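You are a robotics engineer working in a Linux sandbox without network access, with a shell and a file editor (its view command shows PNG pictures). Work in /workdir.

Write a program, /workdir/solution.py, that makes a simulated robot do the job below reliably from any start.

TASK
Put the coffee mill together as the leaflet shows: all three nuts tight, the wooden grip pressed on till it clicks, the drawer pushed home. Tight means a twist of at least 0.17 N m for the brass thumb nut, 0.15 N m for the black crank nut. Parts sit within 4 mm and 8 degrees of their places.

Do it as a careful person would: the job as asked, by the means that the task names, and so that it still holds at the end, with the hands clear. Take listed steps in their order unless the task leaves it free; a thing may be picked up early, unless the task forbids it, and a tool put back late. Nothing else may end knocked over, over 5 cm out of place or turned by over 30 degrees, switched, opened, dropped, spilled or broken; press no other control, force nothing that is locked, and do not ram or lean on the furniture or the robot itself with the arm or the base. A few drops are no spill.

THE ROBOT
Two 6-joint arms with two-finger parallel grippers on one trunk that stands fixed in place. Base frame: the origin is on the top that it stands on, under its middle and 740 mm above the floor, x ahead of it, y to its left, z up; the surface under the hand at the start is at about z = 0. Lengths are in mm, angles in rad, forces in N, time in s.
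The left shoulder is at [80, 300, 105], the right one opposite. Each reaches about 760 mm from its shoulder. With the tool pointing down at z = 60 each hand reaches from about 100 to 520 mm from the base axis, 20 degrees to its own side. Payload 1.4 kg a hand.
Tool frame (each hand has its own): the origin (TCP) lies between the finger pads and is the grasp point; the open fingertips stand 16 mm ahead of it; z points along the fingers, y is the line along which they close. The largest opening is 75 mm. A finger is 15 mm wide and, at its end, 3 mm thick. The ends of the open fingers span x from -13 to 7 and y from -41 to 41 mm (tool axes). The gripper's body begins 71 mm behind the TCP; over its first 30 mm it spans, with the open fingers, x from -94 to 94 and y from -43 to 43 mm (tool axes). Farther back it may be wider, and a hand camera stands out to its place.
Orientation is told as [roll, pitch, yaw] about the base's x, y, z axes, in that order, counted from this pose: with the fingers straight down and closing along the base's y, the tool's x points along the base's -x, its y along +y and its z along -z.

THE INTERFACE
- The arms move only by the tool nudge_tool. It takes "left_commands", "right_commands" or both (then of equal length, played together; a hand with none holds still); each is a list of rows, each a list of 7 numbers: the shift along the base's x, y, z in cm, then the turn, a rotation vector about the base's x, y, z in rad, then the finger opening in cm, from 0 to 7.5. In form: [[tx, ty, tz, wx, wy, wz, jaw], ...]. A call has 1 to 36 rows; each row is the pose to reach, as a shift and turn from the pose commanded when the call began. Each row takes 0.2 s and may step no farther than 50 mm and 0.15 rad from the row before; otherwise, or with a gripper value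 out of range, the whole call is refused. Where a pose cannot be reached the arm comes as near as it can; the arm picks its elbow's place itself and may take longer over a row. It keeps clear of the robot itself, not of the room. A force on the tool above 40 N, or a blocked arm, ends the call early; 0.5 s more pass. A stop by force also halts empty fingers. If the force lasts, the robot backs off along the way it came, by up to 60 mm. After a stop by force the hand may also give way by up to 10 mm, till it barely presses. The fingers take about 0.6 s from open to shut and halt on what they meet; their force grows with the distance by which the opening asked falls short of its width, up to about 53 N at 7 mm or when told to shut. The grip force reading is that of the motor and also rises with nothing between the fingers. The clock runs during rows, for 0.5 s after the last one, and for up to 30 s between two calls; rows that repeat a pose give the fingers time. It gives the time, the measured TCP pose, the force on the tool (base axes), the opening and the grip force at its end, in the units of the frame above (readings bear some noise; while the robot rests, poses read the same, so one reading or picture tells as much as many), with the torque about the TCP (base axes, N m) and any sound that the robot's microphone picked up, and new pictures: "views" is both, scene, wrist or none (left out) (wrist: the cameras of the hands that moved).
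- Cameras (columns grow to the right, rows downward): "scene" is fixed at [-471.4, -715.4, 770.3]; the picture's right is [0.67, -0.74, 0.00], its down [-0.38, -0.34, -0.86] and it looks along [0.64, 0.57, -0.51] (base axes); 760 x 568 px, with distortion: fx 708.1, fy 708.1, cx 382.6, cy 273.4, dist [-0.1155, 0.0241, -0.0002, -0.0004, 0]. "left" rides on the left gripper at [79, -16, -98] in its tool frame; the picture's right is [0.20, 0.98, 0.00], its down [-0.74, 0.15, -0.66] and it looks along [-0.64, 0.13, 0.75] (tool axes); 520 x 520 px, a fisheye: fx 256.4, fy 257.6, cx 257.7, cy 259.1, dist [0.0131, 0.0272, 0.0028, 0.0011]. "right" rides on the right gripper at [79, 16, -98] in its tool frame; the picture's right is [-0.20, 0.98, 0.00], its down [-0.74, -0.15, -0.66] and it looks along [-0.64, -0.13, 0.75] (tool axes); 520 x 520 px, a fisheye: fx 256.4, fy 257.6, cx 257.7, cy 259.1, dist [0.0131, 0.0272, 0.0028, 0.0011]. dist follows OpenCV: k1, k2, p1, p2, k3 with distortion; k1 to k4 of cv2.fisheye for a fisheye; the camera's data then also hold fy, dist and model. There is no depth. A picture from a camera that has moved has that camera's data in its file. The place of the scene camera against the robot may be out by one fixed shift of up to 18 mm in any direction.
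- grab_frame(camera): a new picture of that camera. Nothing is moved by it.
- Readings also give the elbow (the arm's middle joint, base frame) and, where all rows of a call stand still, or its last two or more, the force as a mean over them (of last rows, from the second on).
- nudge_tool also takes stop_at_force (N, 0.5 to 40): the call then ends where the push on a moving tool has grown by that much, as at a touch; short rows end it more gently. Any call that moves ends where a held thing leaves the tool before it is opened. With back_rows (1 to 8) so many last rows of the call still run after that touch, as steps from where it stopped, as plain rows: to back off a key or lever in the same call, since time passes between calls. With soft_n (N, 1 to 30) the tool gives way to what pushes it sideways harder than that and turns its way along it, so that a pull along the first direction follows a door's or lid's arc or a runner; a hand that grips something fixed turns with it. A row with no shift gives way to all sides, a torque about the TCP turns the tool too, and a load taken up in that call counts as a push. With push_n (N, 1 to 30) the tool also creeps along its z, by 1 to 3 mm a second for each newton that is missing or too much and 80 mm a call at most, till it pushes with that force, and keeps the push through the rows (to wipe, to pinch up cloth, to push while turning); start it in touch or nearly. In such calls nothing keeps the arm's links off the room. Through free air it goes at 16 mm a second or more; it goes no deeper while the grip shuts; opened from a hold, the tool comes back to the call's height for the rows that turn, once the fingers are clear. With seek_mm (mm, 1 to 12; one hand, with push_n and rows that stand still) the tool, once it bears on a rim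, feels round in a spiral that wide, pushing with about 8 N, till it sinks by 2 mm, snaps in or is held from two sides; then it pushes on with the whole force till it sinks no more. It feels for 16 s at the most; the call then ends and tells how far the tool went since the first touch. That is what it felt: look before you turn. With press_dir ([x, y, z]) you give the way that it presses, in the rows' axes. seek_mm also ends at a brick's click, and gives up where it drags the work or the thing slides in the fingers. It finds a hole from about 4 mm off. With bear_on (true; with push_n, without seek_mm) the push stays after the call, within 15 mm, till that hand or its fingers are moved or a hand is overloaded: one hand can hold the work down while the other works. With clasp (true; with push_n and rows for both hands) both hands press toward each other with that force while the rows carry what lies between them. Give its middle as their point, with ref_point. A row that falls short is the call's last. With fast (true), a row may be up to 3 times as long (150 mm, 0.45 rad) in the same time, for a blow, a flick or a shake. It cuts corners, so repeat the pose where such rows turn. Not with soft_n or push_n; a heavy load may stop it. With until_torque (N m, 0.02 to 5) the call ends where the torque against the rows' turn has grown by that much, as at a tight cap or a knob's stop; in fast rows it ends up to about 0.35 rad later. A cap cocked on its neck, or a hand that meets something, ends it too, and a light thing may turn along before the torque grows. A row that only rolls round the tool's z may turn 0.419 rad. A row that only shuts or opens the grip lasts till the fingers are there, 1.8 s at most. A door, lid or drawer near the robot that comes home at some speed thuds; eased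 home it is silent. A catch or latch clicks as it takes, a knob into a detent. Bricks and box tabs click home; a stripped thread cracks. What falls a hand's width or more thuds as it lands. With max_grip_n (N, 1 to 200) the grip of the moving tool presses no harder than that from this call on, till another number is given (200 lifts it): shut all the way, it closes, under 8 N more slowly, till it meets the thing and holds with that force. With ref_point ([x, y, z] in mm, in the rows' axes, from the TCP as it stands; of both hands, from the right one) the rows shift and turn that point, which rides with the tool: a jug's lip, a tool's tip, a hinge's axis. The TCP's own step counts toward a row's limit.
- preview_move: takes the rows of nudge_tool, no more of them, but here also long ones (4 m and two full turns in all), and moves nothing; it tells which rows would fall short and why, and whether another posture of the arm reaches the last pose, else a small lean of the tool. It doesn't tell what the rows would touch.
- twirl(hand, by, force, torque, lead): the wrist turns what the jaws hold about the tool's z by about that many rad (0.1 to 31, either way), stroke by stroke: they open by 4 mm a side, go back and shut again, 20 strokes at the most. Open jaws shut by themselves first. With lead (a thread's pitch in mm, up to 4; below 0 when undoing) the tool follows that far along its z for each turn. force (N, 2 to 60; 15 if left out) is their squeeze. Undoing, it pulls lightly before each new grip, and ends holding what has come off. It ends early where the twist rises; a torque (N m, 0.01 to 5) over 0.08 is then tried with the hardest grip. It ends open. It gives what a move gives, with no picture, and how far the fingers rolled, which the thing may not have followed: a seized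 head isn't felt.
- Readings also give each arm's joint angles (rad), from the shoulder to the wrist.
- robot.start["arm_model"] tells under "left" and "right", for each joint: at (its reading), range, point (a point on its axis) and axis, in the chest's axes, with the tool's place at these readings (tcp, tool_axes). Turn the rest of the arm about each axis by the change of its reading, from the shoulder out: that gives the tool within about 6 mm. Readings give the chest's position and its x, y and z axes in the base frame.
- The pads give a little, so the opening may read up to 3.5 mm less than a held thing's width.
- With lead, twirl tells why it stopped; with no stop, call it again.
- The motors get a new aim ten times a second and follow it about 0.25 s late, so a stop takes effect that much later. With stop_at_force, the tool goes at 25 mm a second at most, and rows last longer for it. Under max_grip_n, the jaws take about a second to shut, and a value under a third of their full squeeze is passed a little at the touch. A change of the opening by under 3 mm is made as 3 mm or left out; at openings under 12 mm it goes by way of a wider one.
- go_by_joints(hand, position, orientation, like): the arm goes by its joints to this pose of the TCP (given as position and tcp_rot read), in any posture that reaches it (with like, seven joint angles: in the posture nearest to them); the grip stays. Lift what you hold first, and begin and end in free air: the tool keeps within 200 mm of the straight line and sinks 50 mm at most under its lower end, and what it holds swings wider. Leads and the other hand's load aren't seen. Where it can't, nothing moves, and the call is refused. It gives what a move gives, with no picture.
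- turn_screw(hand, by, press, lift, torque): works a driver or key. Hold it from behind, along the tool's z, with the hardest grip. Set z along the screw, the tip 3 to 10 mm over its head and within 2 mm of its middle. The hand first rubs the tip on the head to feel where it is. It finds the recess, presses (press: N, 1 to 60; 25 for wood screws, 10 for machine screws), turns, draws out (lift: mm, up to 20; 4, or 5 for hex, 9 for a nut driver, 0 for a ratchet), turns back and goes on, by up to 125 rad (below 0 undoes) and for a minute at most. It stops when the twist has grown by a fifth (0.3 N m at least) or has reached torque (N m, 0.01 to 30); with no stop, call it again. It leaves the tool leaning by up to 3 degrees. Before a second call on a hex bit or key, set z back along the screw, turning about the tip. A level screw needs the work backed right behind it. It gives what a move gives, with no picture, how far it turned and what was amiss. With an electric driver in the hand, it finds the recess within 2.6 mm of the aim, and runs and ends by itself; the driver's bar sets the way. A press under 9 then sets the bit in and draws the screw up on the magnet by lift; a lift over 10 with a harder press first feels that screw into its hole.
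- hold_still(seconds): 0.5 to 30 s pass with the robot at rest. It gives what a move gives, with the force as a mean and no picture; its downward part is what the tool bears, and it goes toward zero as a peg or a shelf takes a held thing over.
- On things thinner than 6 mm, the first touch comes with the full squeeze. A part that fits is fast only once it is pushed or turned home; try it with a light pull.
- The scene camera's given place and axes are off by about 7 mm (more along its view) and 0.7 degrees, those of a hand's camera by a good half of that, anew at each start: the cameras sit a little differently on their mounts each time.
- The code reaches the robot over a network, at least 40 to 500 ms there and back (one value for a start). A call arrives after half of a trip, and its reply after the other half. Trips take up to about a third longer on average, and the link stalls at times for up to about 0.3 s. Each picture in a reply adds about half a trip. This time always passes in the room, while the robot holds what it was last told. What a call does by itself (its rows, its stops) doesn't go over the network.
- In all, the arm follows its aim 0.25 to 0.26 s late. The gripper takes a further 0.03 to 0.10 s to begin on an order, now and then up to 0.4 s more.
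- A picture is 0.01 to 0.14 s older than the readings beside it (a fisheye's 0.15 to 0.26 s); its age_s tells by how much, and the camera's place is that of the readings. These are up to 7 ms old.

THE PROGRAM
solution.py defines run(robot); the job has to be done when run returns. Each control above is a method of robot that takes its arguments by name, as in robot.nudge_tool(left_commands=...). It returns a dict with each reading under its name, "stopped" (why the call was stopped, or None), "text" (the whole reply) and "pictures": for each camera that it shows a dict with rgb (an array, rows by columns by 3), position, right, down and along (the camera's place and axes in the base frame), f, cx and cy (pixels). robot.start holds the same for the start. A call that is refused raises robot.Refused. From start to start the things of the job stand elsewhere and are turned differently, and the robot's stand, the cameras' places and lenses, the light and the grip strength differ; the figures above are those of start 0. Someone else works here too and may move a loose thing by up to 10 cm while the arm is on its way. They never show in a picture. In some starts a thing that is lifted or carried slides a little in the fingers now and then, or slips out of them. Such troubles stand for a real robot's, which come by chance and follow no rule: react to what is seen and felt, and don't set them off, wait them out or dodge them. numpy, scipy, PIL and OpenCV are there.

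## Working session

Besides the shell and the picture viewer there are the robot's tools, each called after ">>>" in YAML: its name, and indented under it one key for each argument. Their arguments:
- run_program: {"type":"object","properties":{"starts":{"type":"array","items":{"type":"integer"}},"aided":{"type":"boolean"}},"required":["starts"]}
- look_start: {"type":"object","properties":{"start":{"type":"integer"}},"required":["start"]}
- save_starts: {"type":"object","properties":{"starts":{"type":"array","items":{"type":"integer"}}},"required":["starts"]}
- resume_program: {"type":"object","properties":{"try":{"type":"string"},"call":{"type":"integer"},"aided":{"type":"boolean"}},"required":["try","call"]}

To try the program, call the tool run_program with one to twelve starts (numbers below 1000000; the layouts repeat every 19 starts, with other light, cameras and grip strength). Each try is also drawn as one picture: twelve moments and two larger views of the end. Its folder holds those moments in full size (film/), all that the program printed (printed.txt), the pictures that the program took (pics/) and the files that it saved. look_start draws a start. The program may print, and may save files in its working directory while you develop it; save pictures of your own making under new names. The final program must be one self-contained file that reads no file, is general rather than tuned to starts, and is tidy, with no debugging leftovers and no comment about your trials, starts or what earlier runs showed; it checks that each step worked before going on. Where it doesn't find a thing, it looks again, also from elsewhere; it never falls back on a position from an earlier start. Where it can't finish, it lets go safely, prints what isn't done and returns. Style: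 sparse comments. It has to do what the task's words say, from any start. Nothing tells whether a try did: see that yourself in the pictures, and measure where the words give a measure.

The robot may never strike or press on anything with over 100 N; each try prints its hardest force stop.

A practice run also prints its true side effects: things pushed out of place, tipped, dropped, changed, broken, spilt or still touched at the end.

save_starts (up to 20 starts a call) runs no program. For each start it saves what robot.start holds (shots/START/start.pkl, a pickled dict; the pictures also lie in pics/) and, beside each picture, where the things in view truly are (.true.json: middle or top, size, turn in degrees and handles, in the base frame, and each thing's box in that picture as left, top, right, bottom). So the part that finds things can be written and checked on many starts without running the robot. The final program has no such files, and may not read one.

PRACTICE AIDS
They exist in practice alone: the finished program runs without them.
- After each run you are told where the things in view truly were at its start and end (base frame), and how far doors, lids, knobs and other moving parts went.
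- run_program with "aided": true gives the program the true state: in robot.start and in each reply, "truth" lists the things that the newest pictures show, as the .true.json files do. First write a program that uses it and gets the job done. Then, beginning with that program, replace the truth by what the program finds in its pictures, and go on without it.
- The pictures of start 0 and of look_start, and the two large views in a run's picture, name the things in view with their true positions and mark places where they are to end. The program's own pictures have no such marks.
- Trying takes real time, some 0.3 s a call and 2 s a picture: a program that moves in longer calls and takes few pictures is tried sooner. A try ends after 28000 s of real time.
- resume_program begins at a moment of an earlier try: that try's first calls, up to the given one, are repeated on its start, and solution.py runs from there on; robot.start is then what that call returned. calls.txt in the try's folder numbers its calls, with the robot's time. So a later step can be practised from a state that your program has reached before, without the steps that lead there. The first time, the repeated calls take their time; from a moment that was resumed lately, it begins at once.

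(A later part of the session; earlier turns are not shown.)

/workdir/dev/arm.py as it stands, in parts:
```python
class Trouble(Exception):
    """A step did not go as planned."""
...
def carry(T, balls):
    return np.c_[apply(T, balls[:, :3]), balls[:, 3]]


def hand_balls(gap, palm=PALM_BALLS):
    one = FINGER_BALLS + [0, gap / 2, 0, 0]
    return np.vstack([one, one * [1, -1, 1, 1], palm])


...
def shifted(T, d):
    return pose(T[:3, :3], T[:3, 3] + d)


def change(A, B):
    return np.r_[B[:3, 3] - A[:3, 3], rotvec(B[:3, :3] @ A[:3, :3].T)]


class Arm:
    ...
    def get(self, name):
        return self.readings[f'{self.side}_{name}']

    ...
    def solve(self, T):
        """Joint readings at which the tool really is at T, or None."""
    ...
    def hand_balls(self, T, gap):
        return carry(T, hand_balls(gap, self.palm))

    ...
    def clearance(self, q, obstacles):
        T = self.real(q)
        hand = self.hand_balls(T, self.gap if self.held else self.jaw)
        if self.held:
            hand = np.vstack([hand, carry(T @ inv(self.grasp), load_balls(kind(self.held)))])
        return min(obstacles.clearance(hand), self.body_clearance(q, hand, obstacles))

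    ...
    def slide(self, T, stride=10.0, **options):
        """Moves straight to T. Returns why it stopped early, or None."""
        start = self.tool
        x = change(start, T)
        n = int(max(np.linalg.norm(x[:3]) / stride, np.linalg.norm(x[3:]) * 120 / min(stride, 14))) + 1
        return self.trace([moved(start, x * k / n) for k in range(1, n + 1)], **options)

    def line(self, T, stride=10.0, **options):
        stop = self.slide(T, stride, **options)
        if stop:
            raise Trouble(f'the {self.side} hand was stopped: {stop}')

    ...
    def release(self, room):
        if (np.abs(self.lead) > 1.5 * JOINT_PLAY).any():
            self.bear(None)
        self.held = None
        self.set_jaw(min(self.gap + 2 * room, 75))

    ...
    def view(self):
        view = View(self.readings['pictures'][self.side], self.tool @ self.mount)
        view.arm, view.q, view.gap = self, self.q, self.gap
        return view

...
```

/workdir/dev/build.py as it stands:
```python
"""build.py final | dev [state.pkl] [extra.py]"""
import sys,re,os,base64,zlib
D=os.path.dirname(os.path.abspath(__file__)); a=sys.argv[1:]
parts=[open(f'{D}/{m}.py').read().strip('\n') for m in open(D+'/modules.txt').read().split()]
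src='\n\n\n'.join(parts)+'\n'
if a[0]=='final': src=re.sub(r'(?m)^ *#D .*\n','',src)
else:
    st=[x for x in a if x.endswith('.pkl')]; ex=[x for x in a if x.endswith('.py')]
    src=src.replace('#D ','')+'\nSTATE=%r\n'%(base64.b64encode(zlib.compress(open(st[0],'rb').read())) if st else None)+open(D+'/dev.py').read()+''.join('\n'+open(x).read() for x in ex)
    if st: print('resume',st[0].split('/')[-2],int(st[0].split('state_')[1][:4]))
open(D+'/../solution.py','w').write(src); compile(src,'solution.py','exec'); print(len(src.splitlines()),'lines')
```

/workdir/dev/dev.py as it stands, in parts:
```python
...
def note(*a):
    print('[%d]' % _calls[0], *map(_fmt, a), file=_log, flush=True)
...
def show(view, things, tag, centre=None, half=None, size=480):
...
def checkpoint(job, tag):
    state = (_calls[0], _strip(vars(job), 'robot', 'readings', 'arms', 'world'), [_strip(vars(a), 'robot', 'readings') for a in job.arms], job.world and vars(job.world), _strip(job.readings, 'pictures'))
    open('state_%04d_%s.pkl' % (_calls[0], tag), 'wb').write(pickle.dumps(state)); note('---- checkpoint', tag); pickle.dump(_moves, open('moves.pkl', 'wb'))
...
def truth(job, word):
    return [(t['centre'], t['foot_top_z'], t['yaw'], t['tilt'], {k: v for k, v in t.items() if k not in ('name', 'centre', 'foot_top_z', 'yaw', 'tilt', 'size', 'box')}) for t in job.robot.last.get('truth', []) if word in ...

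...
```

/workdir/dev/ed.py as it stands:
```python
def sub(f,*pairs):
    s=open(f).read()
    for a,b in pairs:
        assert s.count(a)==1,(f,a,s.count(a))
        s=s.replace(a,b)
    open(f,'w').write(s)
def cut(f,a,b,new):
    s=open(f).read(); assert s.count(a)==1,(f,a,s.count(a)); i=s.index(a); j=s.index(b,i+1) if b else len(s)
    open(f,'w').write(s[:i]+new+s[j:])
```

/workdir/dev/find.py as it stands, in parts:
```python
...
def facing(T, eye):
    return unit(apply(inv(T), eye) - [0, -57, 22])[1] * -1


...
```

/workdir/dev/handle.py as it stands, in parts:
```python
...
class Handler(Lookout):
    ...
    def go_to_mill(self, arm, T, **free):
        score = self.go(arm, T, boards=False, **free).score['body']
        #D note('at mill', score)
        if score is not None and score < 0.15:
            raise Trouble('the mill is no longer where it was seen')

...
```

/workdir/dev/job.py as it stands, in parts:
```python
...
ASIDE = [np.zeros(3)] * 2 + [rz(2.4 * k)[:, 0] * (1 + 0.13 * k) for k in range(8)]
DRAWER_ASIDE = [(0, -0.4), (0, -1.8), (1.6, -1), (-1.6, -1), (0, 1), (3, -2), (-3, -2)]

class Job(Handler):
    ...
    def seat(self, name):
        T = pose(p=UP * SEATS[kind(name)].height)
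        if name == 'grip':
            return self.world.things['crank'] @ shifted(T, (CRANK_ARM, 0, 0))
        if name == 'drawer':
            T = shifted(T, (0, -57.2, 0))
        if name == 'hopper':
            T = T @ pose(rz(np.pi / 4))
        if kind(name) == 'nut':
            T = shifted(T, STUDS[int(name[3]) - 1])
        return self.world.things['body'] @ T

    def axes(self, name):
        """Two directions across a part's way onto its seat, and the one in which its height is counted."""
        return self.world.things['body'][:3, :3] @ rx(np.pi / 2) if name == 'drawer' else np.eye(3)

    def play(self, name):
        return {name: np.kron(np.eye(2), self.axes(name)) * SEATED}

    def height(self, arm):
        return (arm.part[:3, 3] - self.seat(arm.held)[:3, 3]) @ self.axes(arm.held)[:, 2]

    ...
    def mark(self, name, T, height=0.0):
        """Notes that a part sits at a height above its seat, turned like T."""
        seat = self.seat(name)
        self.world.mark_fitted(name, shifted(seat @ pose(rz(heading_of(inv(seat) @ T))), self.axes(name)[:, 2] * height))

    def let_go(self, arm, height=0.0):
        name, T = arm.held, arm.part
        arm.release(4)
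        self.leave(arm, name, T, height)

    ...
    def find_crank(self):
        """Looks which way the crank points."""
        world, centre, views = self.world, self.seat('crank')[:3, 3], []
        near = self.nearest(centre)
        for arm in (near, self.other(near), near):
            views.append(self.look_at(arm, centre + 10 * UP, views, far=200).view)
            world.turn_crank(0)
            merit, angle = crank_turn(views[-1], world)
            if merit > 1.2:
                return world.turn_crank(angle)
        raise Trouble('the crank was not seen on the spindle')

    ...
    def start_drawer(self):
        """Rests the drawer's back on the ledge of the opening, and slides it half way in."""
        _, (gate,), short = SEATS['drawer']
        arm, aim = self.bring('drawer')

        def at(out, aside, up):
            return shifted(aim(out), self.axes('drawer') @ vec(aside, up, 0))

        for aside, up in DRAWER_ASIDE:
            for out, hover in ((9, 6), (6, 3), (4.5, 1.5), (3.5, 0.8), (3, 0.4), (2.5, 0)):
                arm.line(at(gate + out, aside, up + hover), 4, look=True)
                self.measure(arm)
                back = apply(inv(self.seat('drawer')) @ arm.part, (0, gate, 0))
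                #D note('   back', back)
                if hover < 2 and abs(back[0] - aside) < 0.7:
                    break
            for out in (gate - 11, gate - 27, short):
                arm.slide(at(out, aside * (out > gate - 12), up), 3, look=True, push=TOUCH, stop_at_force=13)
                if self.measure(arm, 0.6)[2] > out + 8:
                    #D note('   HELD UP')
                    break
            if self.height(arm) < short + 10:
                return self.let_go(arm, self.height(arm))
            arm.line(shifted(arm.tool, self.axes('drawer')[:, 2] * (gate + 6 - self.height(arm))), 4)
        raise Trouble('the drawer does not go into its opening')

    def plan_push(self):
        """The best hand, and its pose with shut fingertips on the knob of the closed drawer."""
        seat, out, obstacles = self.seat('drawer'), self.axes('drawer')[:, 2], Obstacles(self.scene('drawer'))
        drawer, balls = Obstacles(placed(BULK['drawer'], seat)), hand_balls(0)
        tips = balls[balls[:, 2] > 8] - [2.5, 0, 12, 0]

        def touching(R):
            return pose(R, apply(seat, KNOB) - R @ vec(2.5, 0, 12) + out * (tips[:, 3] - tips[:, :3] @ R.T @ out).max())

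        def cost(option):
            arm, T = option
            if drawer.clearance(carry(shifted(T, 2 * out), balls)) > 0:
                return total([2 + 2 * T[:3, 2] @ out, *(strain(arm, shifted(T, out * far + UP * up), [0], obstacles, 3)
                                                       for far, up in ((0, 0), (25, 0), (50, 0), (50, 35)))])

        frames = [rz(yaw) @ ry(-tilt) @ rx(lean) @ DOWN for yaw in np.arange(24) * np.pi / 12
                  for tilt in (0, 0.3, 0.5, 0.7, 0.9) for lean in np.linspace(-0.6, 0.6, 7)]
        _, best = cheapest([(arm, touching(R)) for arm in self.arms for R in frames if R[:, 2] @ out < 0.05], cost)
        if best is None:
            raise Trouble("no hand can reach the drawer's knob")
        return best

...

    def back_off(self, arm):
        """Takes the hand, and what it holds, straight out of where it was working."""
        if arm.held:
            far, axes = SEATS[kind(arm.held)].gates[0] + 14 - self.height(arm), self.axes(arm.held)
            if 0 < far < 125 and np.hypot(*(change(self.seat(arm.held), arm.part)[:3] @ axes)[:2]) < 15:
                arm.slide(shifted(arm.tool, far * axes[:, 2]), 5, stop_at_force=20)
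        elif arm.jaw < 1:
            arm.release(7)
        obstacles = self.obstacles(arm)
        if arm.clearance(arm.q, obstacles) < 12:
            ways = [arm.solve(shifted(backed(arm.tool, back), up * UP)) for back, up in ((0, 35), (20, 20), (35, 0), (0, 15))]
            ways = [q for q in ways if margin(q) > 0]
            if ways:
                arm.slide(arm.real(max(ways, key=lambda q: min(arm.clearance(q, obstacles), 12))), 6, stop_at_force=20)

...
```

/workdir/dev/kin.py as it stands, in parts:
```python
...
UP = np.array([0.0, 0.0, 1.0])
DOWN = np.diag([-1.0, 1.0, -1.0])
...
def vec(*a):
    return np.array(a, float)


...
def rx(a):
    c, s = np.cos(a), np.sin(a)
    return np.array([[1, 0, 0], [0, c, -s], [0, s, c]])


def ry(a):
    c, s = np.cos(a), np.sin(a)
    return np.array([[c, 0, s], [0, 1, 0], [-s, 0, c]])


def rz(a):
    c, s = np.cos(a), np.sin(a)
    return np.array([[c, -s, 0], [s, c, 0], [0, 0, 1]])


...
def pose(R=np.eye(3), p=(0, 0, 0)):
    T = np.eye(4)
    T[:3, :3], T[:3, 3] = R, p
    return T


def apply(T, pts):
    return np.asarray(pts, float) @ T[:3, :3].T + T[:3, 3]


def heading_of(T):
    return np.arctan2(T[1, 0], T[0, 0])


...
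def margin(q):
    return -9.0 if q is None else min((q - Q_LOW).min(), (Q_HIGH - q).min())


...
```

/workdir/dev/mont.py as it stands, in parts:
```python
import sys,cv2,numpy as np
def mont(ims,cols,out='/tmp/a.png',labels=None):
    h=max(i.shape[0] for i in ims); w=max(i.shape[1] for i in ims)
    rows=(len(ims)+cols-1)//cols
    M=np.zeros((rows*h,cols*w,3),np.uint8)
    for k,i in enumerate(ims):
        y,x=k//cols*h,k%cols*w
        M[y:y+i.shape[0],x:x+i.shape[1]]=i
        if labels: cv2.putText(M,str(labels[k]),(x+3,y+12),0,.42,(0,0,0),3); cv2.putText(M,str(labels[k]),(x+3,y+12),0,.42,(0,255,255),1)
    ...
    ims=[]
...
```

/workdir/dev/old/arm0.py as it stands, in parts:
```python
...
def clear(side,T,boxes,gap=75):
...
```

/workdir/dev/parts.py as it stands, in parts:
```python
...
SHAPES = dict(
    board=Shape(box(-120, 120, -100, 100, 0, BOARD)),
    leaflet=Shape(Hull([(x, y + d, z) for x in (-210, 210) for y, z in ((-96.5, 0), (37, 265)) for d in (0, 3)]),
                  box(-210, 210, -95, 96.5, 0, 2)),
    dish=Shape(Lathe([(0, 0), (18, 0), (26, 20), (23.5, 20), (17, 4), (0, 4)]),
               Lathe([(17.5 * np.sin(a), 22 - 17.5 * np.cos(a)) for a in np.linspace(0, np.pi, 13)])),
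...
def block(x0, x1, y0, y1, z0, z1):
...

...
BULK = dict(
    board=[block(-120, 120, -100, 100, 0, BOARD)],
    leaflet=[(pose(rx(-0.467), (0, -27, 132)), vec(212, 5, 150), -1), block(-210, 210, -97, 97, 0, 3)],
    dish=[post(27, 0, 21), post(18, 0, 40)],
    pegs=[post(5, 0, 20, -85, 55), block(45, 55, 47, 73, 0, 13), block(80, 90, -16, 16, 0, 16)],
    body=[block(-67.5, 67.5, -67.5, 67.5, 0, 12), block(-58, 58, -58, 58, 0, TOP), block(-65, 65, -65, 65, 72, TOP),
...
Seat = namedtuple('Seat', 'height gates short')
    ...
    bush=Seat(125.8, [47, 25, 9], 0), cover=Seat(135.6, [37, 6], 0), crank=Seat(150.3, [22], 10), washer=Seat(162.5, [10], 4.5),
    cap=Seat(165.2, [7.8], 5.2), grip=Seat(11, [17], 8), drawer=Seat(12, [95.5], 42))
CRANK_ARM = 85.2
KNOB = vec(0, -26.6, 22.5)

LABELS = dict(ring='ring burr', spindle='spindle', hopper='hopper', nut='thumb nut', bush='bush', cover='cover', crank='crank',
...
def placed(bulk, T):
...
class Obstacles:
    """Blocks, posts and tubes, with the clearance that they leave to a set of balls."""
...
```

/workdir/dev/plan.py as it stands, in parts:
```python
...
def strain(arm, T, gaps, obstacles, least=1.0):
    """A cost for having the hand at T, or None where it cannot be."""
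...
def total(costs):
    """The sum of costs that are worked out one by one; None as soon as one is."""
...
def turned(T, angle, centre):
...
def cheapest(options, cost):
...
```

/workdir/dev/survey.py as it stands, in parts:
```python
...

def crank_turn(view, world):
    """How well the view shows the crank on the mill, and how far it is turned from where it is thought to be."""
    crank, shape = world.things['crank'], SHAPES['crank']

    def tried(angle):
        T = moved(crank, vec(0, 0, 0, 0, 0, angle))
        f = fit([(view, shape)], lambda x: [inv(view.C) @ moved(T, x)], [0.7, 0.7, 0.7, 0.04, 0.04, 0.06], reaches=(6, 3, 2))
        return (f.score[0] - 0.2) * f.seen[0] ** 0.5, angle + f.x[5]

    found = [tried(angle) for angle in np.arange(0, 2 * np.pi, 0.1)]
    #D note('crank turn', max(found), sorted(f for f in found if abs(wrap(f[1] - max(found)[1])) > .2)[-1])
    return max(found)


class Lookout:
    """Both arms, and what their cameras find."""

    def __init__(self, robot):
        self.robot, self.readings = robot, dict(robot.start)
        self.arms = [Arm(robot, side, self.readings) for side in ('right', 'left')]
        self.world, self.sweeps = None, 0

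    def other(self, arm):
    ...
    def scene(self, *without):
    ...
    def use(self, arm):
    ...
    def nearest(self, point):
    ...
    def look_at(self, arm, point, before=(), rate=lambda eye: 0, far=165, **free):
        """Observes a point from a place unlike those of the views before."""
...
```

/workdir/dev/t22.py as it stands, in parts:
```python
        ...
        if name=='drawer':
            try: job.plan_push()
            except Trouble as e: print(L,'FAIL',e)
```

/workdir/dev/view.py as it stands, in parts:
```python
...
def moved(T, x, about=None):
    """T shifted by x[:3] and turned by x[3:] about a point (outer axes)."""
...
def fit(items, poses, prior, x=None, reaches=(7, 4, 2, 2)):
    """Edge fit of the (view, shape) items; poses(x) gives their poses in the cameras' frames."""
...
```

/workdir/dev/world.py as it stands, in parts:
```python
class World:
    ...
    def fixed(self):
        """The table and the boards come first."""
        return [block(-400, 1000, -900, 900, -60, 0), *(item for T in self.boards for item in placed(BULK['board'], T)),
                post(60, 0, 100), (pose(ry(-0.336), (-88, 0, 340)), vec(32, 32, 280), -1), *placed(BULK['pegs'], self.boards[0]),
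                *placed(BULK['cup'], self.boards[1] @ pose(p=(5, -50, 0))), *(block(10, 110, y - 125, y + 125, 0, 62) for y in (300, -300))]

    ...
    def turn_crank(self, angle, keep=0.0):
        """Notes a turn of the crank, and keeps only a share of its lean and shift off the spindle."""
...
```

```bash
cd /workdir/dev; cat > /tmp/e.py <<'E'
from ed import *
sub('world.py',("block(10, 110, y - 125, y + 125, 0, 62)","block(8, 112, y - 122, y + 122, 0, 70)"))
cut('survey.py','def crank_turn(view, world):','class Lookout:','''def best_guess(view, name, guesses, play):
    """The merit and the pose of the guess from which a part fits the view best."""
    def tried(T):
        f = fit([(view, SHAPES[name])], lambda x: [inv(view.C) @ moved(T, x)], play, reaches=(6, 3, 2))
        return (f.score[0] - 0.2) * f.seen[0] ** 0.5, moved(T, f.x)

    found = [tried(T) for T in guesses]
    #D note('guesses', name, np.array(sorted(f[0] for f in found)[::-1][:6]))
    return max(found, key=lambda f: f[0])


''')
sub('job.py',("""            merit, angle = crank_turn(views[-1], world)
            if merit > 1.2:
                return world.turn_crank(angle)
""","""            crank = world.things['crank']
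            guesses = [turned(crank, angle, centre) for angle in np.arange(0, 2 * np.pi, 0.1)]
            merit, T = best_guess(views[-1], 'crank', guesses, [0.7, 0.7, 0.7, 0.04, 0.04, 0.06])
            if merit > 1.2:
                return world.turn_crank(heading_of(T @ inv(crank)))
"""),
("""            if self.height(arm) < short + 10:
                return self.let_go(arm, self.height(arm))
""","""            if self.height(arm) < short + 14:
                self.mark('drawer', arm.part, self.height(arm))
                arm.release(4)
                return arm.line(shifted(arm.tool, UP * 35), 7)
"""),
("DRAWER_ASIDE = [(0, -0.4), (0, -1.8), (1.6, -1), (-1.6, -1), (0, 1), (3, -2), (-3, -2)]",
 "DRAWER_ASIDE = [(0, 0.8), (0, -0.6), (0, 2), (1.6, 0.5), (-1.6, 0.5), (0, -2), (3, 0), (-3, 0)]"))
cut('job.py','    def plan_push(self):','    def back_off(self, arm):','''    def find_drawer(self):
        """Looks how far the drawer stands out of the mill. If it is not seen there, it counts as loose."""
        world, views, mill = self.world, [], self.world.things['body']
        point = apply(mill, (0, -80, 35))
        near = self.nearest(point)
        world.fitted.pop('drawer', None)
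        for arm in (near, self.other(near), near):
            views.append(self.look_at(arm, point, views, lambda eye: 12 * abs(facing(mill, eye) - 0.45)).view)
            seat, out = self.seat('drawer'), self.axes('drawer')[:, 2]
            merit, T = best_guess(views[-1], 'drawer', [shifted(seat, out * far) for far in range(0, 80, 4)], [1.5, 1.5, 1.5, 0.04, 0.04, 0.02])
            #D note('   drawer', merit, change(seat, T)[:3] @ self.axes('drawer'), [t[:4] for t in truth(self, 'drawer') + truth(self, 'body')]); show(views[-1], {'body': world.things['body'], 'drawer': T}, 'find')
            if merit > 1.5:
                far = max(change(seat, T)[:3] @ out, 0)
                self.mark('drawer', T, far)
                return far
        raise Trouble('the drawer was not seen in the mill')

    def plan_push(self, point, out, far, gap, obstacles, clear=lambda T: 0):
        """The best hand, and its pose with the fingertips on a point of an upright face, for a push that ends there."""
        balls = hand_balls(gap)
        tips = balls[balls[:, 2] > 8] - [2.5, 0, 12, 0]

        def touching(R):
            return pose(R, point - R @ vec(2.5, 0, 12) + out * (tips[:, 3] - tips[:, :3] @ R.T @ out).max())

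        def cost(option):
            arm, T = option
            stages = ((0, 0), (far / 2, 0), (far, 0), (far, 35))
            return total([2 + 2 * T[:3, 2] @ out, clear(T)]) and total(
                [2 + 2 * T[:3, 2] @ out, *(strain(arm, shifted(T, out * by + UP * up), [gap], obstacles, 3) for by, up in stages)])

        frames = [rz(yaw) @ ry(-tilt) @ rx(lean) @ DOWN for yaw in np.arange(24) * np.pi / 12
                  for tilt in (0, 0.3, 0.5, 0.7, 0.9) for lean in np.linspace(-0.6, 0.6, 7)]
        return cheapest([(arm, touching(R)) for arm in self.arms for R in frames if R[:, 2] @ out < 0.05], cost)[1]

    def push_drawer(self, far, force):
        """Pushes the drawer in by its knob, with shut fingertips."""
        seat, out = self.seat('drawer'), self.axes('drawer')[:, 2]
        drawer = Obstacles(placed(BULK['drawer'], shifted(seat, -2 * out)))
        best = self.plan_push(apply(seat, KNOB), out, far + 10, 0, Obstacles(self.scene('drawer')),
                              lambda T: 0 if drawer.clearance(carry(T, hand_balls(0))) > 0 else None)
        if best is None:
            raise Trouble("no hand can reach the drawer's knob")
        arm, push = best[0], inv(seat) @ best[1]

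        def at(far):
            return shifted(self.seat('drawer') @ push, self.axes('drawer')[:, 2] * far)

        #D note('push', arm.side, np.degrees(np.arccos(-best[1][2, 2])), best[1][:3, 2] @ out)
        self.use(arm).jaw = 0
        self.go_to_mill(arm, shifted(at(far + 10), 35 * UP), **self.play('drawer'))
        arm.line(at(far + 8), 7)
        arm.slide(at(-1), 3, push=-force * out, stop_at_force=16)
        #D note('   pushed', force, change(at(0), arm.tool), arm.get('contact_force'), arm.sounds[-1], arm.reply['stopped'])
        self.mark('drawer', seat, np.clip(change(at(0), arm.tool)[:3] @ out, 0, far))
        arm.line(shifted(arm.tool, 10 * out), 5)
        arm.line(shifted(arm.tool, 35 * UP))

    def close_drawer(self):
        if 'drawer' not in self.world.fitted:
            self.start_drawer()
            #D checkpoint(self, 'drawerin')
        far = self.find_drawer()
        for force in (1.5, 3, 4.5, 6):
            self.push_drawer(far, force)
            far = self.find_drawer()
            if far < 1.6:
                return
        raise Trouble('the drawer does not go home')

''')
sub('t22.py',("""            try: job.plan_push()
            except Trouble as e: print(L,'FAIL',e)""","""            job.use=lambda arm:arm
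            try: job.push_drawer(50,1)
            except Trouble as e: print(L,'FAIL',e)
            except Done: pass"""))
E
./py /tmp/e.py; grep -n "def facing" -A8 find.py; NOTE=1 ./py t22.py drawer 3 9 | grep -v "^plan"; python build.py dev ../runs/032_start3/state_0796_drawerin.pkl
```

```text
198:def facing(T, eye):
199-    return unit(apply(inv(T), eye) - [0, -57, 22])[1] * -1
200-
201-
202-def shows_opening(T, view):
203-    """Whether the mill's side at -y has the drawer's opening; None if the view cannot tell."""
204-    middle, sides = ([(x, -57.2, z) for x in xs for z in (15, 19, 23)] for xs in ((-14, -7, 0, 7, 14), (-48, -40, 40, 48)))
205-    uv = [view.pixels(apply(T, P)) for P in (middle, sides)]
206-    if facing(T, view.C[:3, 3]) < 0.3 or not all(view.sees(a).all() for a in uv):
shift drawer 11.900728576808167 -> 0 left [315.   367.59   8.  ] -10 2.2287110006367805 2.023378612521612 10.000000000000012 0.0
3 drawer l>0(0)@[315 367] l 0.9 tilt 0/0 1s
push left 40.10704565915762 -0.5702413109062809
9 drawer l 4.1 tilt 29/29 0s
push left 30.673384741061408 -0.5078189663352667
resume 032_start3 796
2498 lines
```

>>> resume_program:
  try: "032_start3"
  call: 796
  aided: true

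```text
start 3: the program ran to its end; ended at 2792 s after 161 calls; force stops 0; side effects: none; picture: runs/035_start3/film.png
truly, at the start (base frame, mm): coffee mill body middle [269.0, 71.0, 49.0], turned -93.0 degrees; ring burr middle [225.0, 187.0, 16.0], turned 28.0 degrees; burr spindle middle [230.0, 295.0, 64.0], turned -90.0 degrees; copper hopper middle [360.0, 247.0, 34.0], turned 150.0 degrees; spindle bush middle [185.0, -182.0, 17.0], turned -90.0 degrees; hopper cover middle [277.0, -110.0, 15.0], turned -90.0 degrees; mill crank middle [340.0, -177.0, 23.0], turned -90.0 degrees; brass washer middle [280.0, -245.0, 18.0], turned -90.0 degrees; grounds drawer middle [172.0, 389.0, 30.0], turned 175.0 degrees; brass thumb nut middle [342.0, -51.0, 18.0], turned -25.0 degrees; brass thumb nut middle [227.0, -184.0, 18.0], turned 37.0 degrees; black crank nut middle [282.0, -46.0, 20.0], turned -9.0 degrees; wooden crank grip middle [406.0, -174.0, 13.0], turned -83.0 degrees; table football ball middle [354.0, -357.0, 22.0], turned 106.0 degrees; small ball dish middle [354.0, -357.0, 10.0], turned -74.0 degrees; burr board middle [280.0, 300.0, 17.0], turned -90.0 degrees
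truly, at the end (base frame, mm): coffee mill body middle [269.0, 72.0, 49.0], turned -93.0 degrees; copper hopper middle [268.0, 73.0, 110.0], turned 132.0 degrees; hopper cover middle [268.0, 72.0, 143.0], turned -76.0 degrees; mill crank middle [265.0, 29.0, 164.0], turned -93.0 degrees; brass washer middle [267.0, 71.0, 163.0], turned -71.0 degrees; grounds drawer middle [244.0, 74.0, 35.0], turned -94.0 degrees; brass thumb nut middle [224.0, 121.0, 99.0], turned 142.0 degrees; black crank nut middle [268.0, 71.0, 177.0], turned -51.0 degrees; wooden crank grip middle [263.0, -14.0, 178.0], turned 28.0 degrees; red-striped towel middle [346.0, 521.0, 20.0], its own corners [[441.0, 598.0, 2.0], [374.0, 513.0, 1.0], [283.0, 443.0, 1.0], [299.0, 630.0, 1.0]], 24% lying open; table football ball middle [354.0, -357.0, 22.0], turned 106.0 degrees; small ball dish middle [354.0, -357.0, 10.0], turned -74.0 degrees; burr board middle [280.0, 300.0, 17.0], turned -90.0 degrees; crank board middle [280.0, -160.0, 10.0], turned -90.0 degrees
Stopped because the drawer does not go home. Not done: drawer
957 calls; ['821 the drawer does not go home', '848 the drawer does not go home', '875 the drawer does not go home', '902 the drawer does not go home', '929 the drawer does not go home', '956 the drawer does not go home']
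```

```bash
cd /workdir/dev; ./lg 035 230 796 850; ls ../runs/035*/o*find*.png | head -3; python mont.py 0.8 3 $(ls ../runs/035*/o*find*.png | head -6)
```

```text
[796] ===== 13 drawer
[796] ---- checkpoint step13
[797] guesses drawer [6.06 5.88 3.44 3.35 2.37 1.78]
[797] drawer 6.06 [-0.47 -3.02 51.16] [([193 76 34] [6 63] -93 5) ([269 72 49] [0 97] -93 0)]
[797] push left 41.44 -0.57
[798] at mill 0.58
[800] pushed 1.50 [-3.78 2.01 -4.2 ][ 0.8 1.8 -0.8] [-5.70 2.80 -1.10] None
[803] guesses drawer [4.05 3.96 1.92][ 90.7 -49.1 -54.4]
[803] drawer 4.05 [ 0.41 -0.5 2.68] [([245 73 35] [12 58] -93 0) ([269 72 49] [0 97] -93 0)]
[803] push left 50.86 -0.76
[804] at mill 0.61
[806] pushed 3 [ 1.7 -8.34 0.68][-2.4 0.2 0.6] [-3.70 -2 -1] None
[809] guesses drawer [4.4 4.36 2.33][113.6 -44.7 -51. ]
[809] drawer 4.40 [-0.74 0.09 3.19] [([245 74 35] [12 58] -93 0) ([269 72 49] [0 97] -93 0)]
[809] push left 50.86 -0.76
[810] at mill 0.61
[812] pushed 4.50 [-1.51 -1.19 -2.25][-0.5 0.9 -0.3] [-4.60 -3.40 -0.90] None
[815] guesses drawer [4.88 4.87 2.11][ 97.5 -45.7 -52.7]
[815] drawer 4.88 [-0.68 0.18 3.01] [([244 74 35] [12 58] -94 0) ([269 72 49] [0 97] -93 0)]
[815] push left 50.86 -0.76
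[816] at mill 0.63
[818] pushed 6 [ 6.89 -8.73 4.36][-2.8 -1.9 1. ] [-2.70 -4.80 -0.20] None
[821] guesses drawer [4.76 4.71 1.94][102.8 -48.3 -52.1]
[821] drawer 4.76 [-0.65 -0.1 2.89] [([244 74 35] [12 58] -94 0) ([269 72 49] [0 97] -93 0)]
[821] TROUBLE the drawer does not go home
[821] ---- checkpoint trouble
[824] guesses drawer [4.79 4.76 1.97][ 74.7 -47.8 -51.6]
[824] drawer 4.79 [-0.56 0.39 3.26] [([244 74 35] [12 58] -94 0) ([269 72 49] [0 97] -93 0)]
[824] push left 50.86 -0.76
[825] at mill 0.61
[827] pushed 1.50 [ 0.32 -4.85 -1.92][-1.7 0.2 0.1] [-2.80 -3.90 -0.70] None
[830] guesses drawer [4.28 4.25 2.14][101.4 -43. -46.5]
[830] drawer 4.28 [-0.64 0. 3.07] [([245 74 35] [12 58] -93 0) ([269 72 49] [0 97] -93 0)]
[830] push left 50.86 -0.76
[831] at mill 0.62
[833] pushed 3 [ 1.25 -6.78 0.12][-1.8 -0.2 0.1] [-4.30 -4.30 -0.60] None
[836] guesses drawer [4.23 4.21 2.16][103.8 -40. -45.7]
[836] drawer 4.23 [-0.61 0.13 3.2 ] [([245 74 35] [12 58] -93 0) ([269 72 49] [0 97] -93 0)]
[836] push left 50.86 -0.76
[837] at mill 0.63
[839] pushed 4.50 [-2.03 2.3 -3.41][ 0.3 1.4 -0. ] [-12.30 -1.10 0.20] None
[842] guesses drawer [4.16 4.09 2.34][107.9 -44.7 -51.8]
[842] drawer 4.16 [-0.57 -0.41 2.88] [([245 74 35] [12 58] -93 0) ([269 72 49] [0 97] -93 0)]
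[842] push left 50.86 -0.76
[843] at mill 0.61
[845] pushed 6 [ 5.56 -9.45 2.62][-3. -1.1 0.6] [-3.10 -5.60 -0.80] None
[848] guesses drawer [4.89 4.83 1.91][ 88.2 -50.1 -59.6]
[848] drawer 4.89 [-0.59 -0.28 2.69] [([244 74 35] [12 58] -94 0) ([269 72 49] [0 97] -93 0)]
[848] TROUBLE the drawer does not go home
[848] ---- checkpoint trouble
../runs/035_start3/o0797_find_drawer.png
../runs/035_start3/o0803_find_drawer.png
../runs/035_start3/o0809_find_drawer.png
```

View /tmp/a.png

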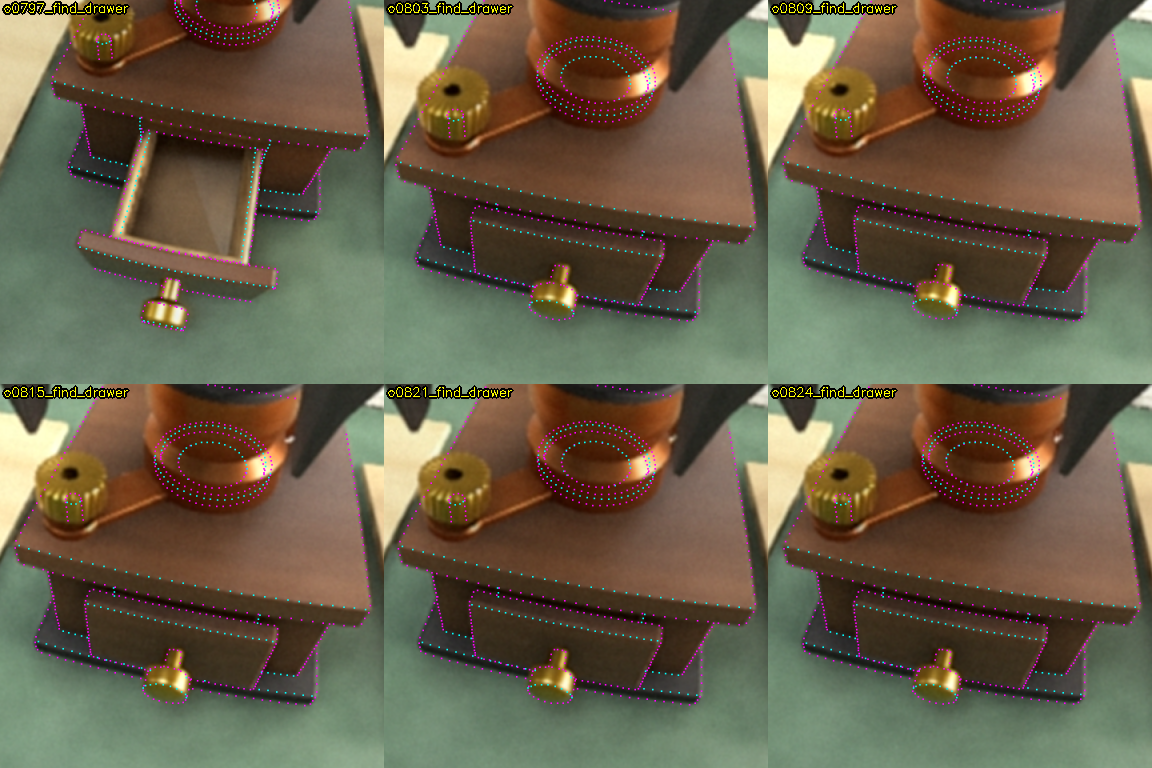

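View /workdir/runs/035_start3/film.png

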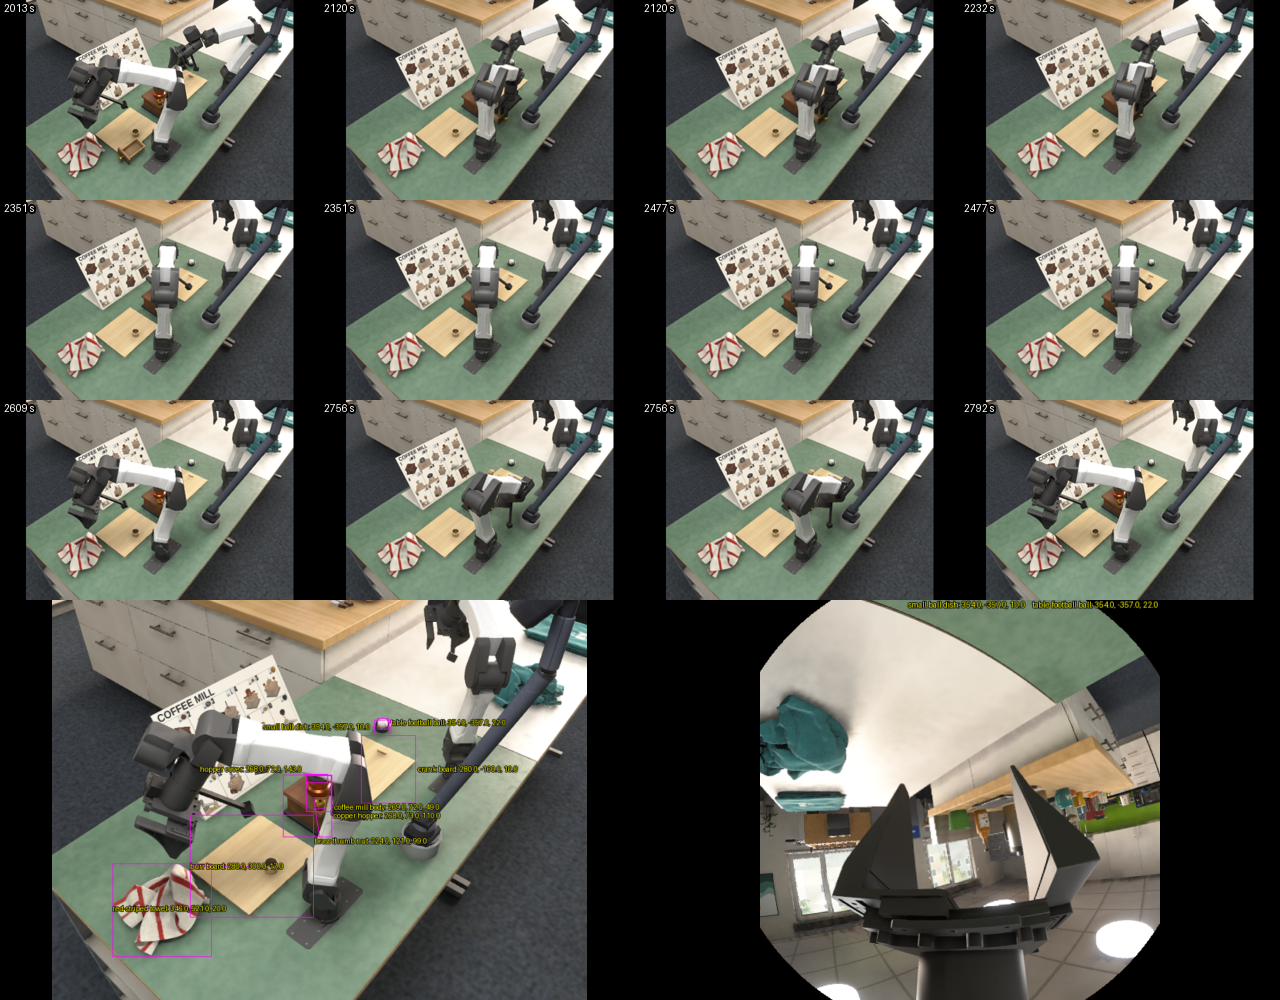

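```bash
cd /workdir/dev; ls ../runs/035*/film | head -20; grep -E "^(79[7-9]|80[0-9]|81[0-9]|839) " ../runs/035*/trace.txt | cut -c1-260
```

```text
00_2013s.png
01_2120s.png
02_2120s.png
03_2232s.png
04_2351s.png
05_2351s.png
06_2477s.png
07_2477s.png
08_2609s.png
09_2756s.png
10_2756s.png
11_2792s.png
797 nudge_tool left (25, [3.8, 6.84, 1.2, -0.29, -0.03, 2.08, 7.5]) {'views': 'wrist'} [208.1, 79.0, 152.5] [1.8, -2.7, 0.8] [0.06, 0.04, -0.03] 74.8 None {}
798 nudge_tool left (8, [-10.95, -0.93, -6.51, -0.25, -0.39, -0.31, 0.0]) {'views': 'wrist'} [99.6, 71.2, 86.2] [-0.1, -2.6, 2.2] [0.04, 0.05, -0.02] 0.0 None {}
799 nudge_tool left (6, [0.15, 0.21, -3.88, 0.02, 0.0, -0.03, 0.0]) {'views': 'none'} [102.7, 73.4, 49.6] [-1.8, 0.0, 2.4] [0.06, 0.0, 0.03] 0.0 None {}
800 nudge_tool left (20, [6.86, -0.64, 0.59, -0.01, -0.04, 0.0, 0.0]) {'views': 'none', 'stop_at_force': 16} [161.2, 69.8, 47.9] [-5.7, 2.8, -1.1] [0.07, 0.01, 0.06] 0.0 None {}
801 nudge_tool left (3, [-1.99, 0.72, -0.88, 0.03, 0.05, -0.01, 0.0]) {'views': 'none'} [150.2, 68.6, 46.9] [0.9, -2.9, 1.3] [-0.04, 0.0, -0.05] 0.0 None {}
802 nudge_tool left (4, [0.04, 0.03, 3.52, 0.0, -0.0, -0.01, 0.0]) {'views': 'none'} [151.7, 68.9, 81.6] [-0.2, 0.4, -1.1] [-0.06, -0.01, -0.02] 0.0 None {}
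803 nudge_tool left (12, [5.93, 0.49, 7.17, 0.23, 0.38, 0.37, 7.5]) {'views': 'wrist'} [210.1, 79.0, 152.8] [1.5, -2.2, 1.7] [0.07, 0.04, -0.04] 75.1 None {}
804 nudge_tool left (11, [-6.18, -1.02, -7.15, 0.25, -0.68, -0.69, 0.0]) {'views': 'wrist'} [146.8, 67.9, 79.8] [-1.2, -2.6, 0.3] [0.07, 0.09, 0.01] 0.0 None {}
805 nudge_tool left (5, [0.16, 0.1, -3.67, 0.01, -0.02, -0.02, 0.0]) {'views': 'none'} [148.3, 70.2, 43.6] [-1.3, -0.2, 0.7] [0.04, 0.08, 0.02] 0.0 None {}
806 nudge_tool left (5, [1.7, -0.06, 0.46, -0.0, -0.03, 0.01, 0.0]) {'views': 'none', 'stop_at_force': 16} [161.2, 58.7, 46.6] [-3.7, -2.0, -1.0] [-0.06, 0.06, -0.01] 0.0 None {}
807 nudge_tool left (2, [-1.5, -0.82, -0.25, -0.04, 0.03, 0.01, 0.0]) {'views': 'none'} [151.9, 56.8, 45.7] [1.5, 0.9, 0.2] [-0.03, 0.06, -0.05] 0.0 None {}
808 nudge_tool left (4, [-0.0, -0.04, 3.54, -0.0, 0.0, 0.0, 0.0]) {'views': 'none'} [151.6, 55.9, 80.5] [0.1, -0.5, -1.7] [-0.05, 0.03, -0.05] 0.0 None {}
809 nudge_tool left (15, [5.49, 1.71, 7.24, -0.22, 0.69, 0.66, 7.5]) {'views': 'wrist'} [207.1, 77.8, 154.4] [1.8, -2.2, 1.0] [0.06, -0.02, -0.02] 74.5 None {}
810 nudge_tool left (15, [-5.99, -1.0, -7.45, 0.24, -0.67, -0.68, 0.0]) {'views': 'wrist'} [145.9, 67.1, 79.5] [-0.7, 0.2, 1.7] [-0.01, 0.05, 0.0] 0.0 None {}
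811 nudge_tool left (6, [0.33, 0.22, -3.67, 0.02, -0.01, -0.01, 0.0]) {'views': 'none'} [149.0, 69.2, 42.0] [0.3, 3.0, -0.4] [0.02, 0.05, -0.01] 0.0 None {}
812 nudge_tool left (4, [1.95, 0.06, 0.7, -0.0, -0.05, 0.01, 0.0]) {'views': 'none', 'stop_at_force': 16} [158.0, 65.3, 42.4] [-4.6, -3.4, -0.9] [0.03, 0.11, -0.03] 0.0 None {}
813 nudge_tool left (3, [-2.12, -0.19, -0.78, -0.01, 0.06, -0.01, 0.0]) {'views': 'none'} [148.0, 65.0, 42.4] [2.4, 2.3, -1.1] [-0.1, 0.07, -0.05] 0.0 None {}
814 nudge_tool left (4, [0.09, -0.01, 3.64, -0.0, 0.0, -0.0, 0.0]) {'views': 'none'} [149.0, 64.9, 76.6] [0.4, -0.6, -1.8] [-0.03, 0.03, 0.0] 0.0 None {}
815 nudge_tool left (15, [5.85, 0.8, 7.61, -0.24, 0.67, 0.69, 7.5]) {'views': 'wrist'} [207.6, 77.1, 154.1] [0.4, -2.2, 2.5] [0.1, -0.02, -0.03] 74.5 None {}
816 nudge_tool left (15, [-5.94, -0.88, -7.43, 0.24, -0.67, -0.67, 0.0]) {'views': 'wrist'} [146.9, 67.0, 80.4] [0.6, 0.3, 1.2] [0.0, 0.09, 0.02] 0.0 None {}
817 nudge_tool left (6, [0.07, 0.07, -3.7, 0.02, -0.01, -0.03, 0.0]) {'views': 'none'} [148.0, 68.3, 44.3] [-0.6, -0.8, 1.6] [0.05, 0.04, 0.02] 0.0 None {}
818 nudge_tool left (4, [2.28, 0.19, 0.79, 0.0, -0.06, 0.02, 0.0]) {'views': 'none', 'stop_at_force': 16} [165.9, 57.4, 49.3] [-2.7, -4.8, -0.2] [-0.04, 0.12, -0.03] 0.0 None {}
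819 nudge_tool left (3, [-1.56, -1.04, -0.3, -0.06, 0.03, 0.01, 0.0]) {'views': 'none'} [156.0, 56.1, 47.9] [2.2, 3.0, -0.8] [0.0, 0.05, -0.04] 0.0 None {}
839 nudge_tool left (5, [2.05, 0.16, 0.65, 0.0, -0.05, 0.02, 0.0]) {'views': 'none', 'stop_at_force': 16} [157.3, 69.7, 39.9] [-12.3, -1.1, 0.2] [0.05, -0.06, 0.01] 0.0 None {}
```

```bash
cd /workdir/dev; cat > /tmp/e.py <<'E'
from ed import *
sub('parts.py',("drawer=Seat(12, [95.5], 42))","drawer=Seat(12, [93], 40))"),("KNOB = vec(0, -26.6, 22.5)\n",""))
sub('job.py',("T = shifted(T, (0, -57.2, 0))","T = shifted(T, (0, -59.7, 0))"))
cut('job.py','    def plan_push(self','    def close_drawer(self):','''    def plan_push(self, points, out, far, gap, obstacles, pushed):
        """The best hand, and its pose with the fingertips on one of the points of an upright face at the end of a push."""
        balls, pushed = hand_balls(gap), Obstacles(placed(pushed, pose(p=-2 * out)))
        tips = balls[balls[:, 2] > 8] - [2.5, 0, 12, 0]

        def touching(R, point):
            return pose(R, point - R @ vec(2.5, 0, 12) + out * (tips[:, 3] - tips[:, :3] @ R.T @ out).max())

        def cost(option):
            arm, T = option
            if margin(arm.solve(T)) > 0 and pushed.clearance(carry(T, balls)) > 0:
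                stages = ((0, 0), (far / 2, 0), (far, 0), (far, 35))
                return total([2 + 2 * T[:3, 2] @ out, *(strain(arm, shifted(T, out * by + UP * up), [gap], obstacles, 3) for by, up in stages)])

        frames = [rz(yaw) @ ry(-tilt) @ rx(lean) @ DOWN for yaw in np.arange(24) * np.pi / 12
                  for tilt in (0.3, 0.5, 0.7, 0.9) for lean in np.linspace(-0.6, 0.6, 7)]
        frames = [R for R in frames if R[:, 2] @ out < -0.1 and gap * abs(R[:, 1] @ out) < 10]
        return cheapest([(arm, touching(R, point)) for arm in self.arms for R in frames for point in points], cost)[1]

    def push_drawer(self, far, force):
        """Pushes the drawer in with shut fingertips beside its knob."""
        seat, out = self.seat('drawer'), self.axes('drawer')[:, 2]
        knob = [block(-13, 13, -27, -7, 9, 35)]
        best = self.plan_push(apply(seat, [(x, -7.1, 23) for x in (-25, 25)]), out, far + 10, 0, Obstacles(self.scene('drawer')),
                              placed(BULK['drawer'] + knob, seat))
        if best is None:
            raise Trouble("no hand can reach the drawer's front")
        arm, push = best[0], inv(seat) @ best[1]

        def at(far):
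            return shifted(self.seat('drawer') @ push, self.axes('drawer')[:, 2] * far)

        #D note('push', arm.side, np.degrees(np.arccos(-best[1][2, 2])), best[1][:3, 2] @ out)
        self.use(arm).jaw = 0
        self.go_to_mill(arm, shifted(at(far + 10), 35 * UP), **self.play('drawer'))
        arm.line(at(far + 8), 7)
        arm.slide(at(-1), 3, push=-force * out, stop_at_force=16)
        #D note('   pushed', force, change(at(0), arm.tool), arm.get('contact_force'), arm.sounds[-1], arm.reply['stopped'])
        self.mark('drawer', seat, np.clip(change(at(0), arm.tool)[:3] @ out, 0, far))
        arm.line(shifted(arm.tool, 10 * out), 5)
        arm.line(shifted(arm.tool, 35 * UP))

''')
sub('job.py',("for force in (1.5, 3, 4.5, 6):","for force in (3.5, 5, 6.5):"),("if far < 1.6:","if far < 1.5:"))
E
./py /tmp/e.py;  NOTE=1 ./py t22.py drawer 3 9 11 15 17 18 5| grep -v "^plan"; cat > x2.py <<'E'
_r0 = resumed
def resumed(job):
    _r0(job); _cd = job.close_drawer
    def test():
        _cd()
        for f in (7, 10, 14):
            job.push_drawer(0, f); job.find_drawer()
    job.close_drawer = test
    return job
E
python build.py dev ../runs/032_start3/state_0796_drawerin.pkl x2.py
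```

```text
shift drawer 11.900728576808167 -> 0 left [315.   367.59   8.  ] -10 2.2287110006367805 2.023378612521612 10.000000000000012 0.0
3 drawer l>0(0)@[315 367] l 0.9 tilt 0/0 1s
push left 52.46693586778461 -0.7719900054918911
9 drawer l 4.0 tilt 29/29 0s
push left 52.46693586778461 -0.700828002811141
11 drawer l 0.7 tilt 0/0 0s
push left 50.8574838165129 -0.7643047493660212
shift drawer 0.833268144609948 -> 0 left [165.    70.15   0.  ] 0 1.4816992016968313 0.833268144609948 0.0 0.0
15 drawer l>0(0)@[165  70] r 1.5 tilt 29/29 1s
push right 55.07241312882405 -0.3013975289861701
17 drawer l 0.6 tilt 0/0 0s
push left 37.95693960858761 -0.549917068936948
18 drawer l 2.7 tilt 9/10 0s
push right 59.133674949658484 -0.7533544782416707
5 drawer l 0.7 tilt 12/10 0s
push right 59.133674949658484 -0.8561562586824848
resume 032_start3 796
2508 lines
```

>>> resume_program:
  try: "032_start3"
  call: 796
  aided: true

```text
start 3: the program crashed; ended at 2251 s after 0 calls; force stops 0; side effects: none; picture: runs/036_start3/film.png
truly, at the start (base frame, mm): coffee mill body middle [269.0, 71.0, 49.0], turned -93.0 degrees; ring burr middle [225.0, 187.0, 16.0], turned 28.0 degrees; burr spindle middle [230.0, 295.0, 64.0], turned -90.0 degrees; copper hopper middle [360.0, 247.0, 34.0], turned 150.0 degrees; spindle bush middle [185.0, -182.0, 17.0], turned -90.0 degrees; hopper cover middle [277.0, -110.0, 15.0], turned -90.0 degrees; mill crank middle [340.0, -177.0, 23.0], turned -90.0 degrees; brass washer middle [280.0, -245.0, 18.0], turned -90.0 degrees; grounds drawer middle [172.0, 389.0, 30.0], turned 175.0 degrees; brass thumb nut middle [342.0, -51.0, 18.0], turned -25.0 degrees; brass thumb nut middle [227.0, -184.0, 18.0], turned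 37.0 degrees; black crank nut middle [282.0, -46.0, 20.0], turned -9.0 degrees; wooden crank grip middle [406.0, -174.0, 13.0], turned -83.0 degrees; table football ball middle [354.0, -357.0, 22.0], turned 106.0 degrees; small ball dish middle [354.0, -357.0, 10.0], turned -74.0 degrees; burr board middle [280.0, 300.0, 17.0], turned -90.0 degrees
truly, at the end (base frame, mm): coffee mill body middle [269.0, 72.0, 49.0], turned -93.0 degrees; copper hopper middle [268.0, 73.0, 110.0], turned 132.0 degrees; spindle bush middle [268.0, 72.0, 135.0], turned -78.0 degrees; hopper cover middle [268.0, 72.0, 143.0], turned -76.0 degrees; mill crank middle [266.0, 29.0, 164.0], turned -93.0 degrees; brass washer middle [267.0, 71.0, 163.0], turned -71.0 degrees; grounds drawer middle [193.0, 76.0, 34.0], turned -93.0 degrees; brass thumb nut middle [224.0, 121.0, 99.0], turned 142.0 degrees; brass thumb nut middle [314.0, 23.0, 98.0], turned 99.0 degrees; black crank nut middle [267.0, 71.0, 177.0], turned -51.0 degrees; wooden crank grip middle [264.0, -14.0, 178.0], turned 28.0 degrees; crank board middle [280.0, -160.0, 10.0], turned -90.0 degrees; table football ball middle [354.0, -357.0, 22.0], turned 106.0 degrees; small ball dish middle [354.0, -357.0, 10.0], turned -74.0 degrees; burr board middle [280.0, 300.0, 17.0], turned -90.0 degrees; coffee mill leaflet middle [568.0, 74.0, 133.0], turned -91.0 degrees
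Traceback (most recent call last):
  File "solution.py", line 2492, in run
    try: _run(robot); print(_calls[0], 'calls;', _troubles); checkpoint(_job[0], 'end')
         ~~~~^^^^^^^
  File "solution.py", line 2426, in run
    job.step = k; note('=====', k, _); checkpoint(job, 'step%d' % k)
                                       ~~~~~~~~~~^^^^^^^^^^^^^^^^^^^
  File "solution.py", line 2479, in checkpoint
    open('state_%04d_%s.pkl' % (_calls[0], tag), 'wb').write(pickle.dumps(state)); note('---- checkpoint', tag); pickle.dump(_moves, open('moves.pkl', 'wb'))
                                                             ~~~~~~~~~~~~^^^^^^^
AttributeError: Can't get local object 'resumed.<locals>.test'

During handling of the above exception, another exception occurred:

Traceback (most recent call last):
  File "solution.py", line 2494, in run
    note(traceback.format_exc()); checkpoint(_job[0], 'crash'); print(''.join(traceback.format_exc().splitlines(True)[-6:]))
                                  ~~~~~~~~~~^^^^^^^^^^^^^^^^^^
  File "solution.py", line 2479, in checkpoint
    open('state_%04d_%s.pkl' % (_calls[0], tag), 'wb').write(pickle.dumps(state)); note('---- checkpoint', tag); pickle.dump(_moves, open('moves.pkl', 'wb'))
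                                                             ~~~~~~~~~~~~^^^^^^^
AttributeError: Can't get local object 'resumed.<locals>.test'
```

```bash
cd /workdir/dev; ./lg 036 230 796 850 | grep -v guesses
```

```text
[796] ===== 13 drawer
[796] Traceback (most recent call last):
 File "solution.py", line 2492, in run
 try: _run(robot); print(_calls[0], 'calls;', _troubles); checkpoint(_job[0], 'end')
 ~~~~^^^^^^^
 File "solution.py", line 2426, in run
 job.step = k; note('=====', k, _); checkpoint(job, 'step%d' % k)
 ~~~~~~~~~~^^^^^^^^^^^^^^^^^^^
 File "solution.py", line 2479, in checkpoint
 open('state_%04d_%s.pkl' % (_calls[0], tag), 'wb').write(pickle.dumps(state)); note('---- checkpoint', tag); pickle.dump(_moves, open('moves.pkl', 'wb'))
 ~~~~~~~~~~~~^^^^^^^
AttributeError: Can't get local object 'resumed.<locals>.test'
```

```bash
cd /workdir/dev; cat > x2.py <<'E'
_cd = Job.close_drawer
def _test(job):
    _cd(job)
    for f in (7, 10, 14):
        job.push_drawer(0, f); job.find_drawer()
Job.close_drawer = _test
E
python build.py dev ../runs/032_start3/state_0796_drawerin.pkl x2.py
```

```text
resume 032_start3 796
2505 lines
```

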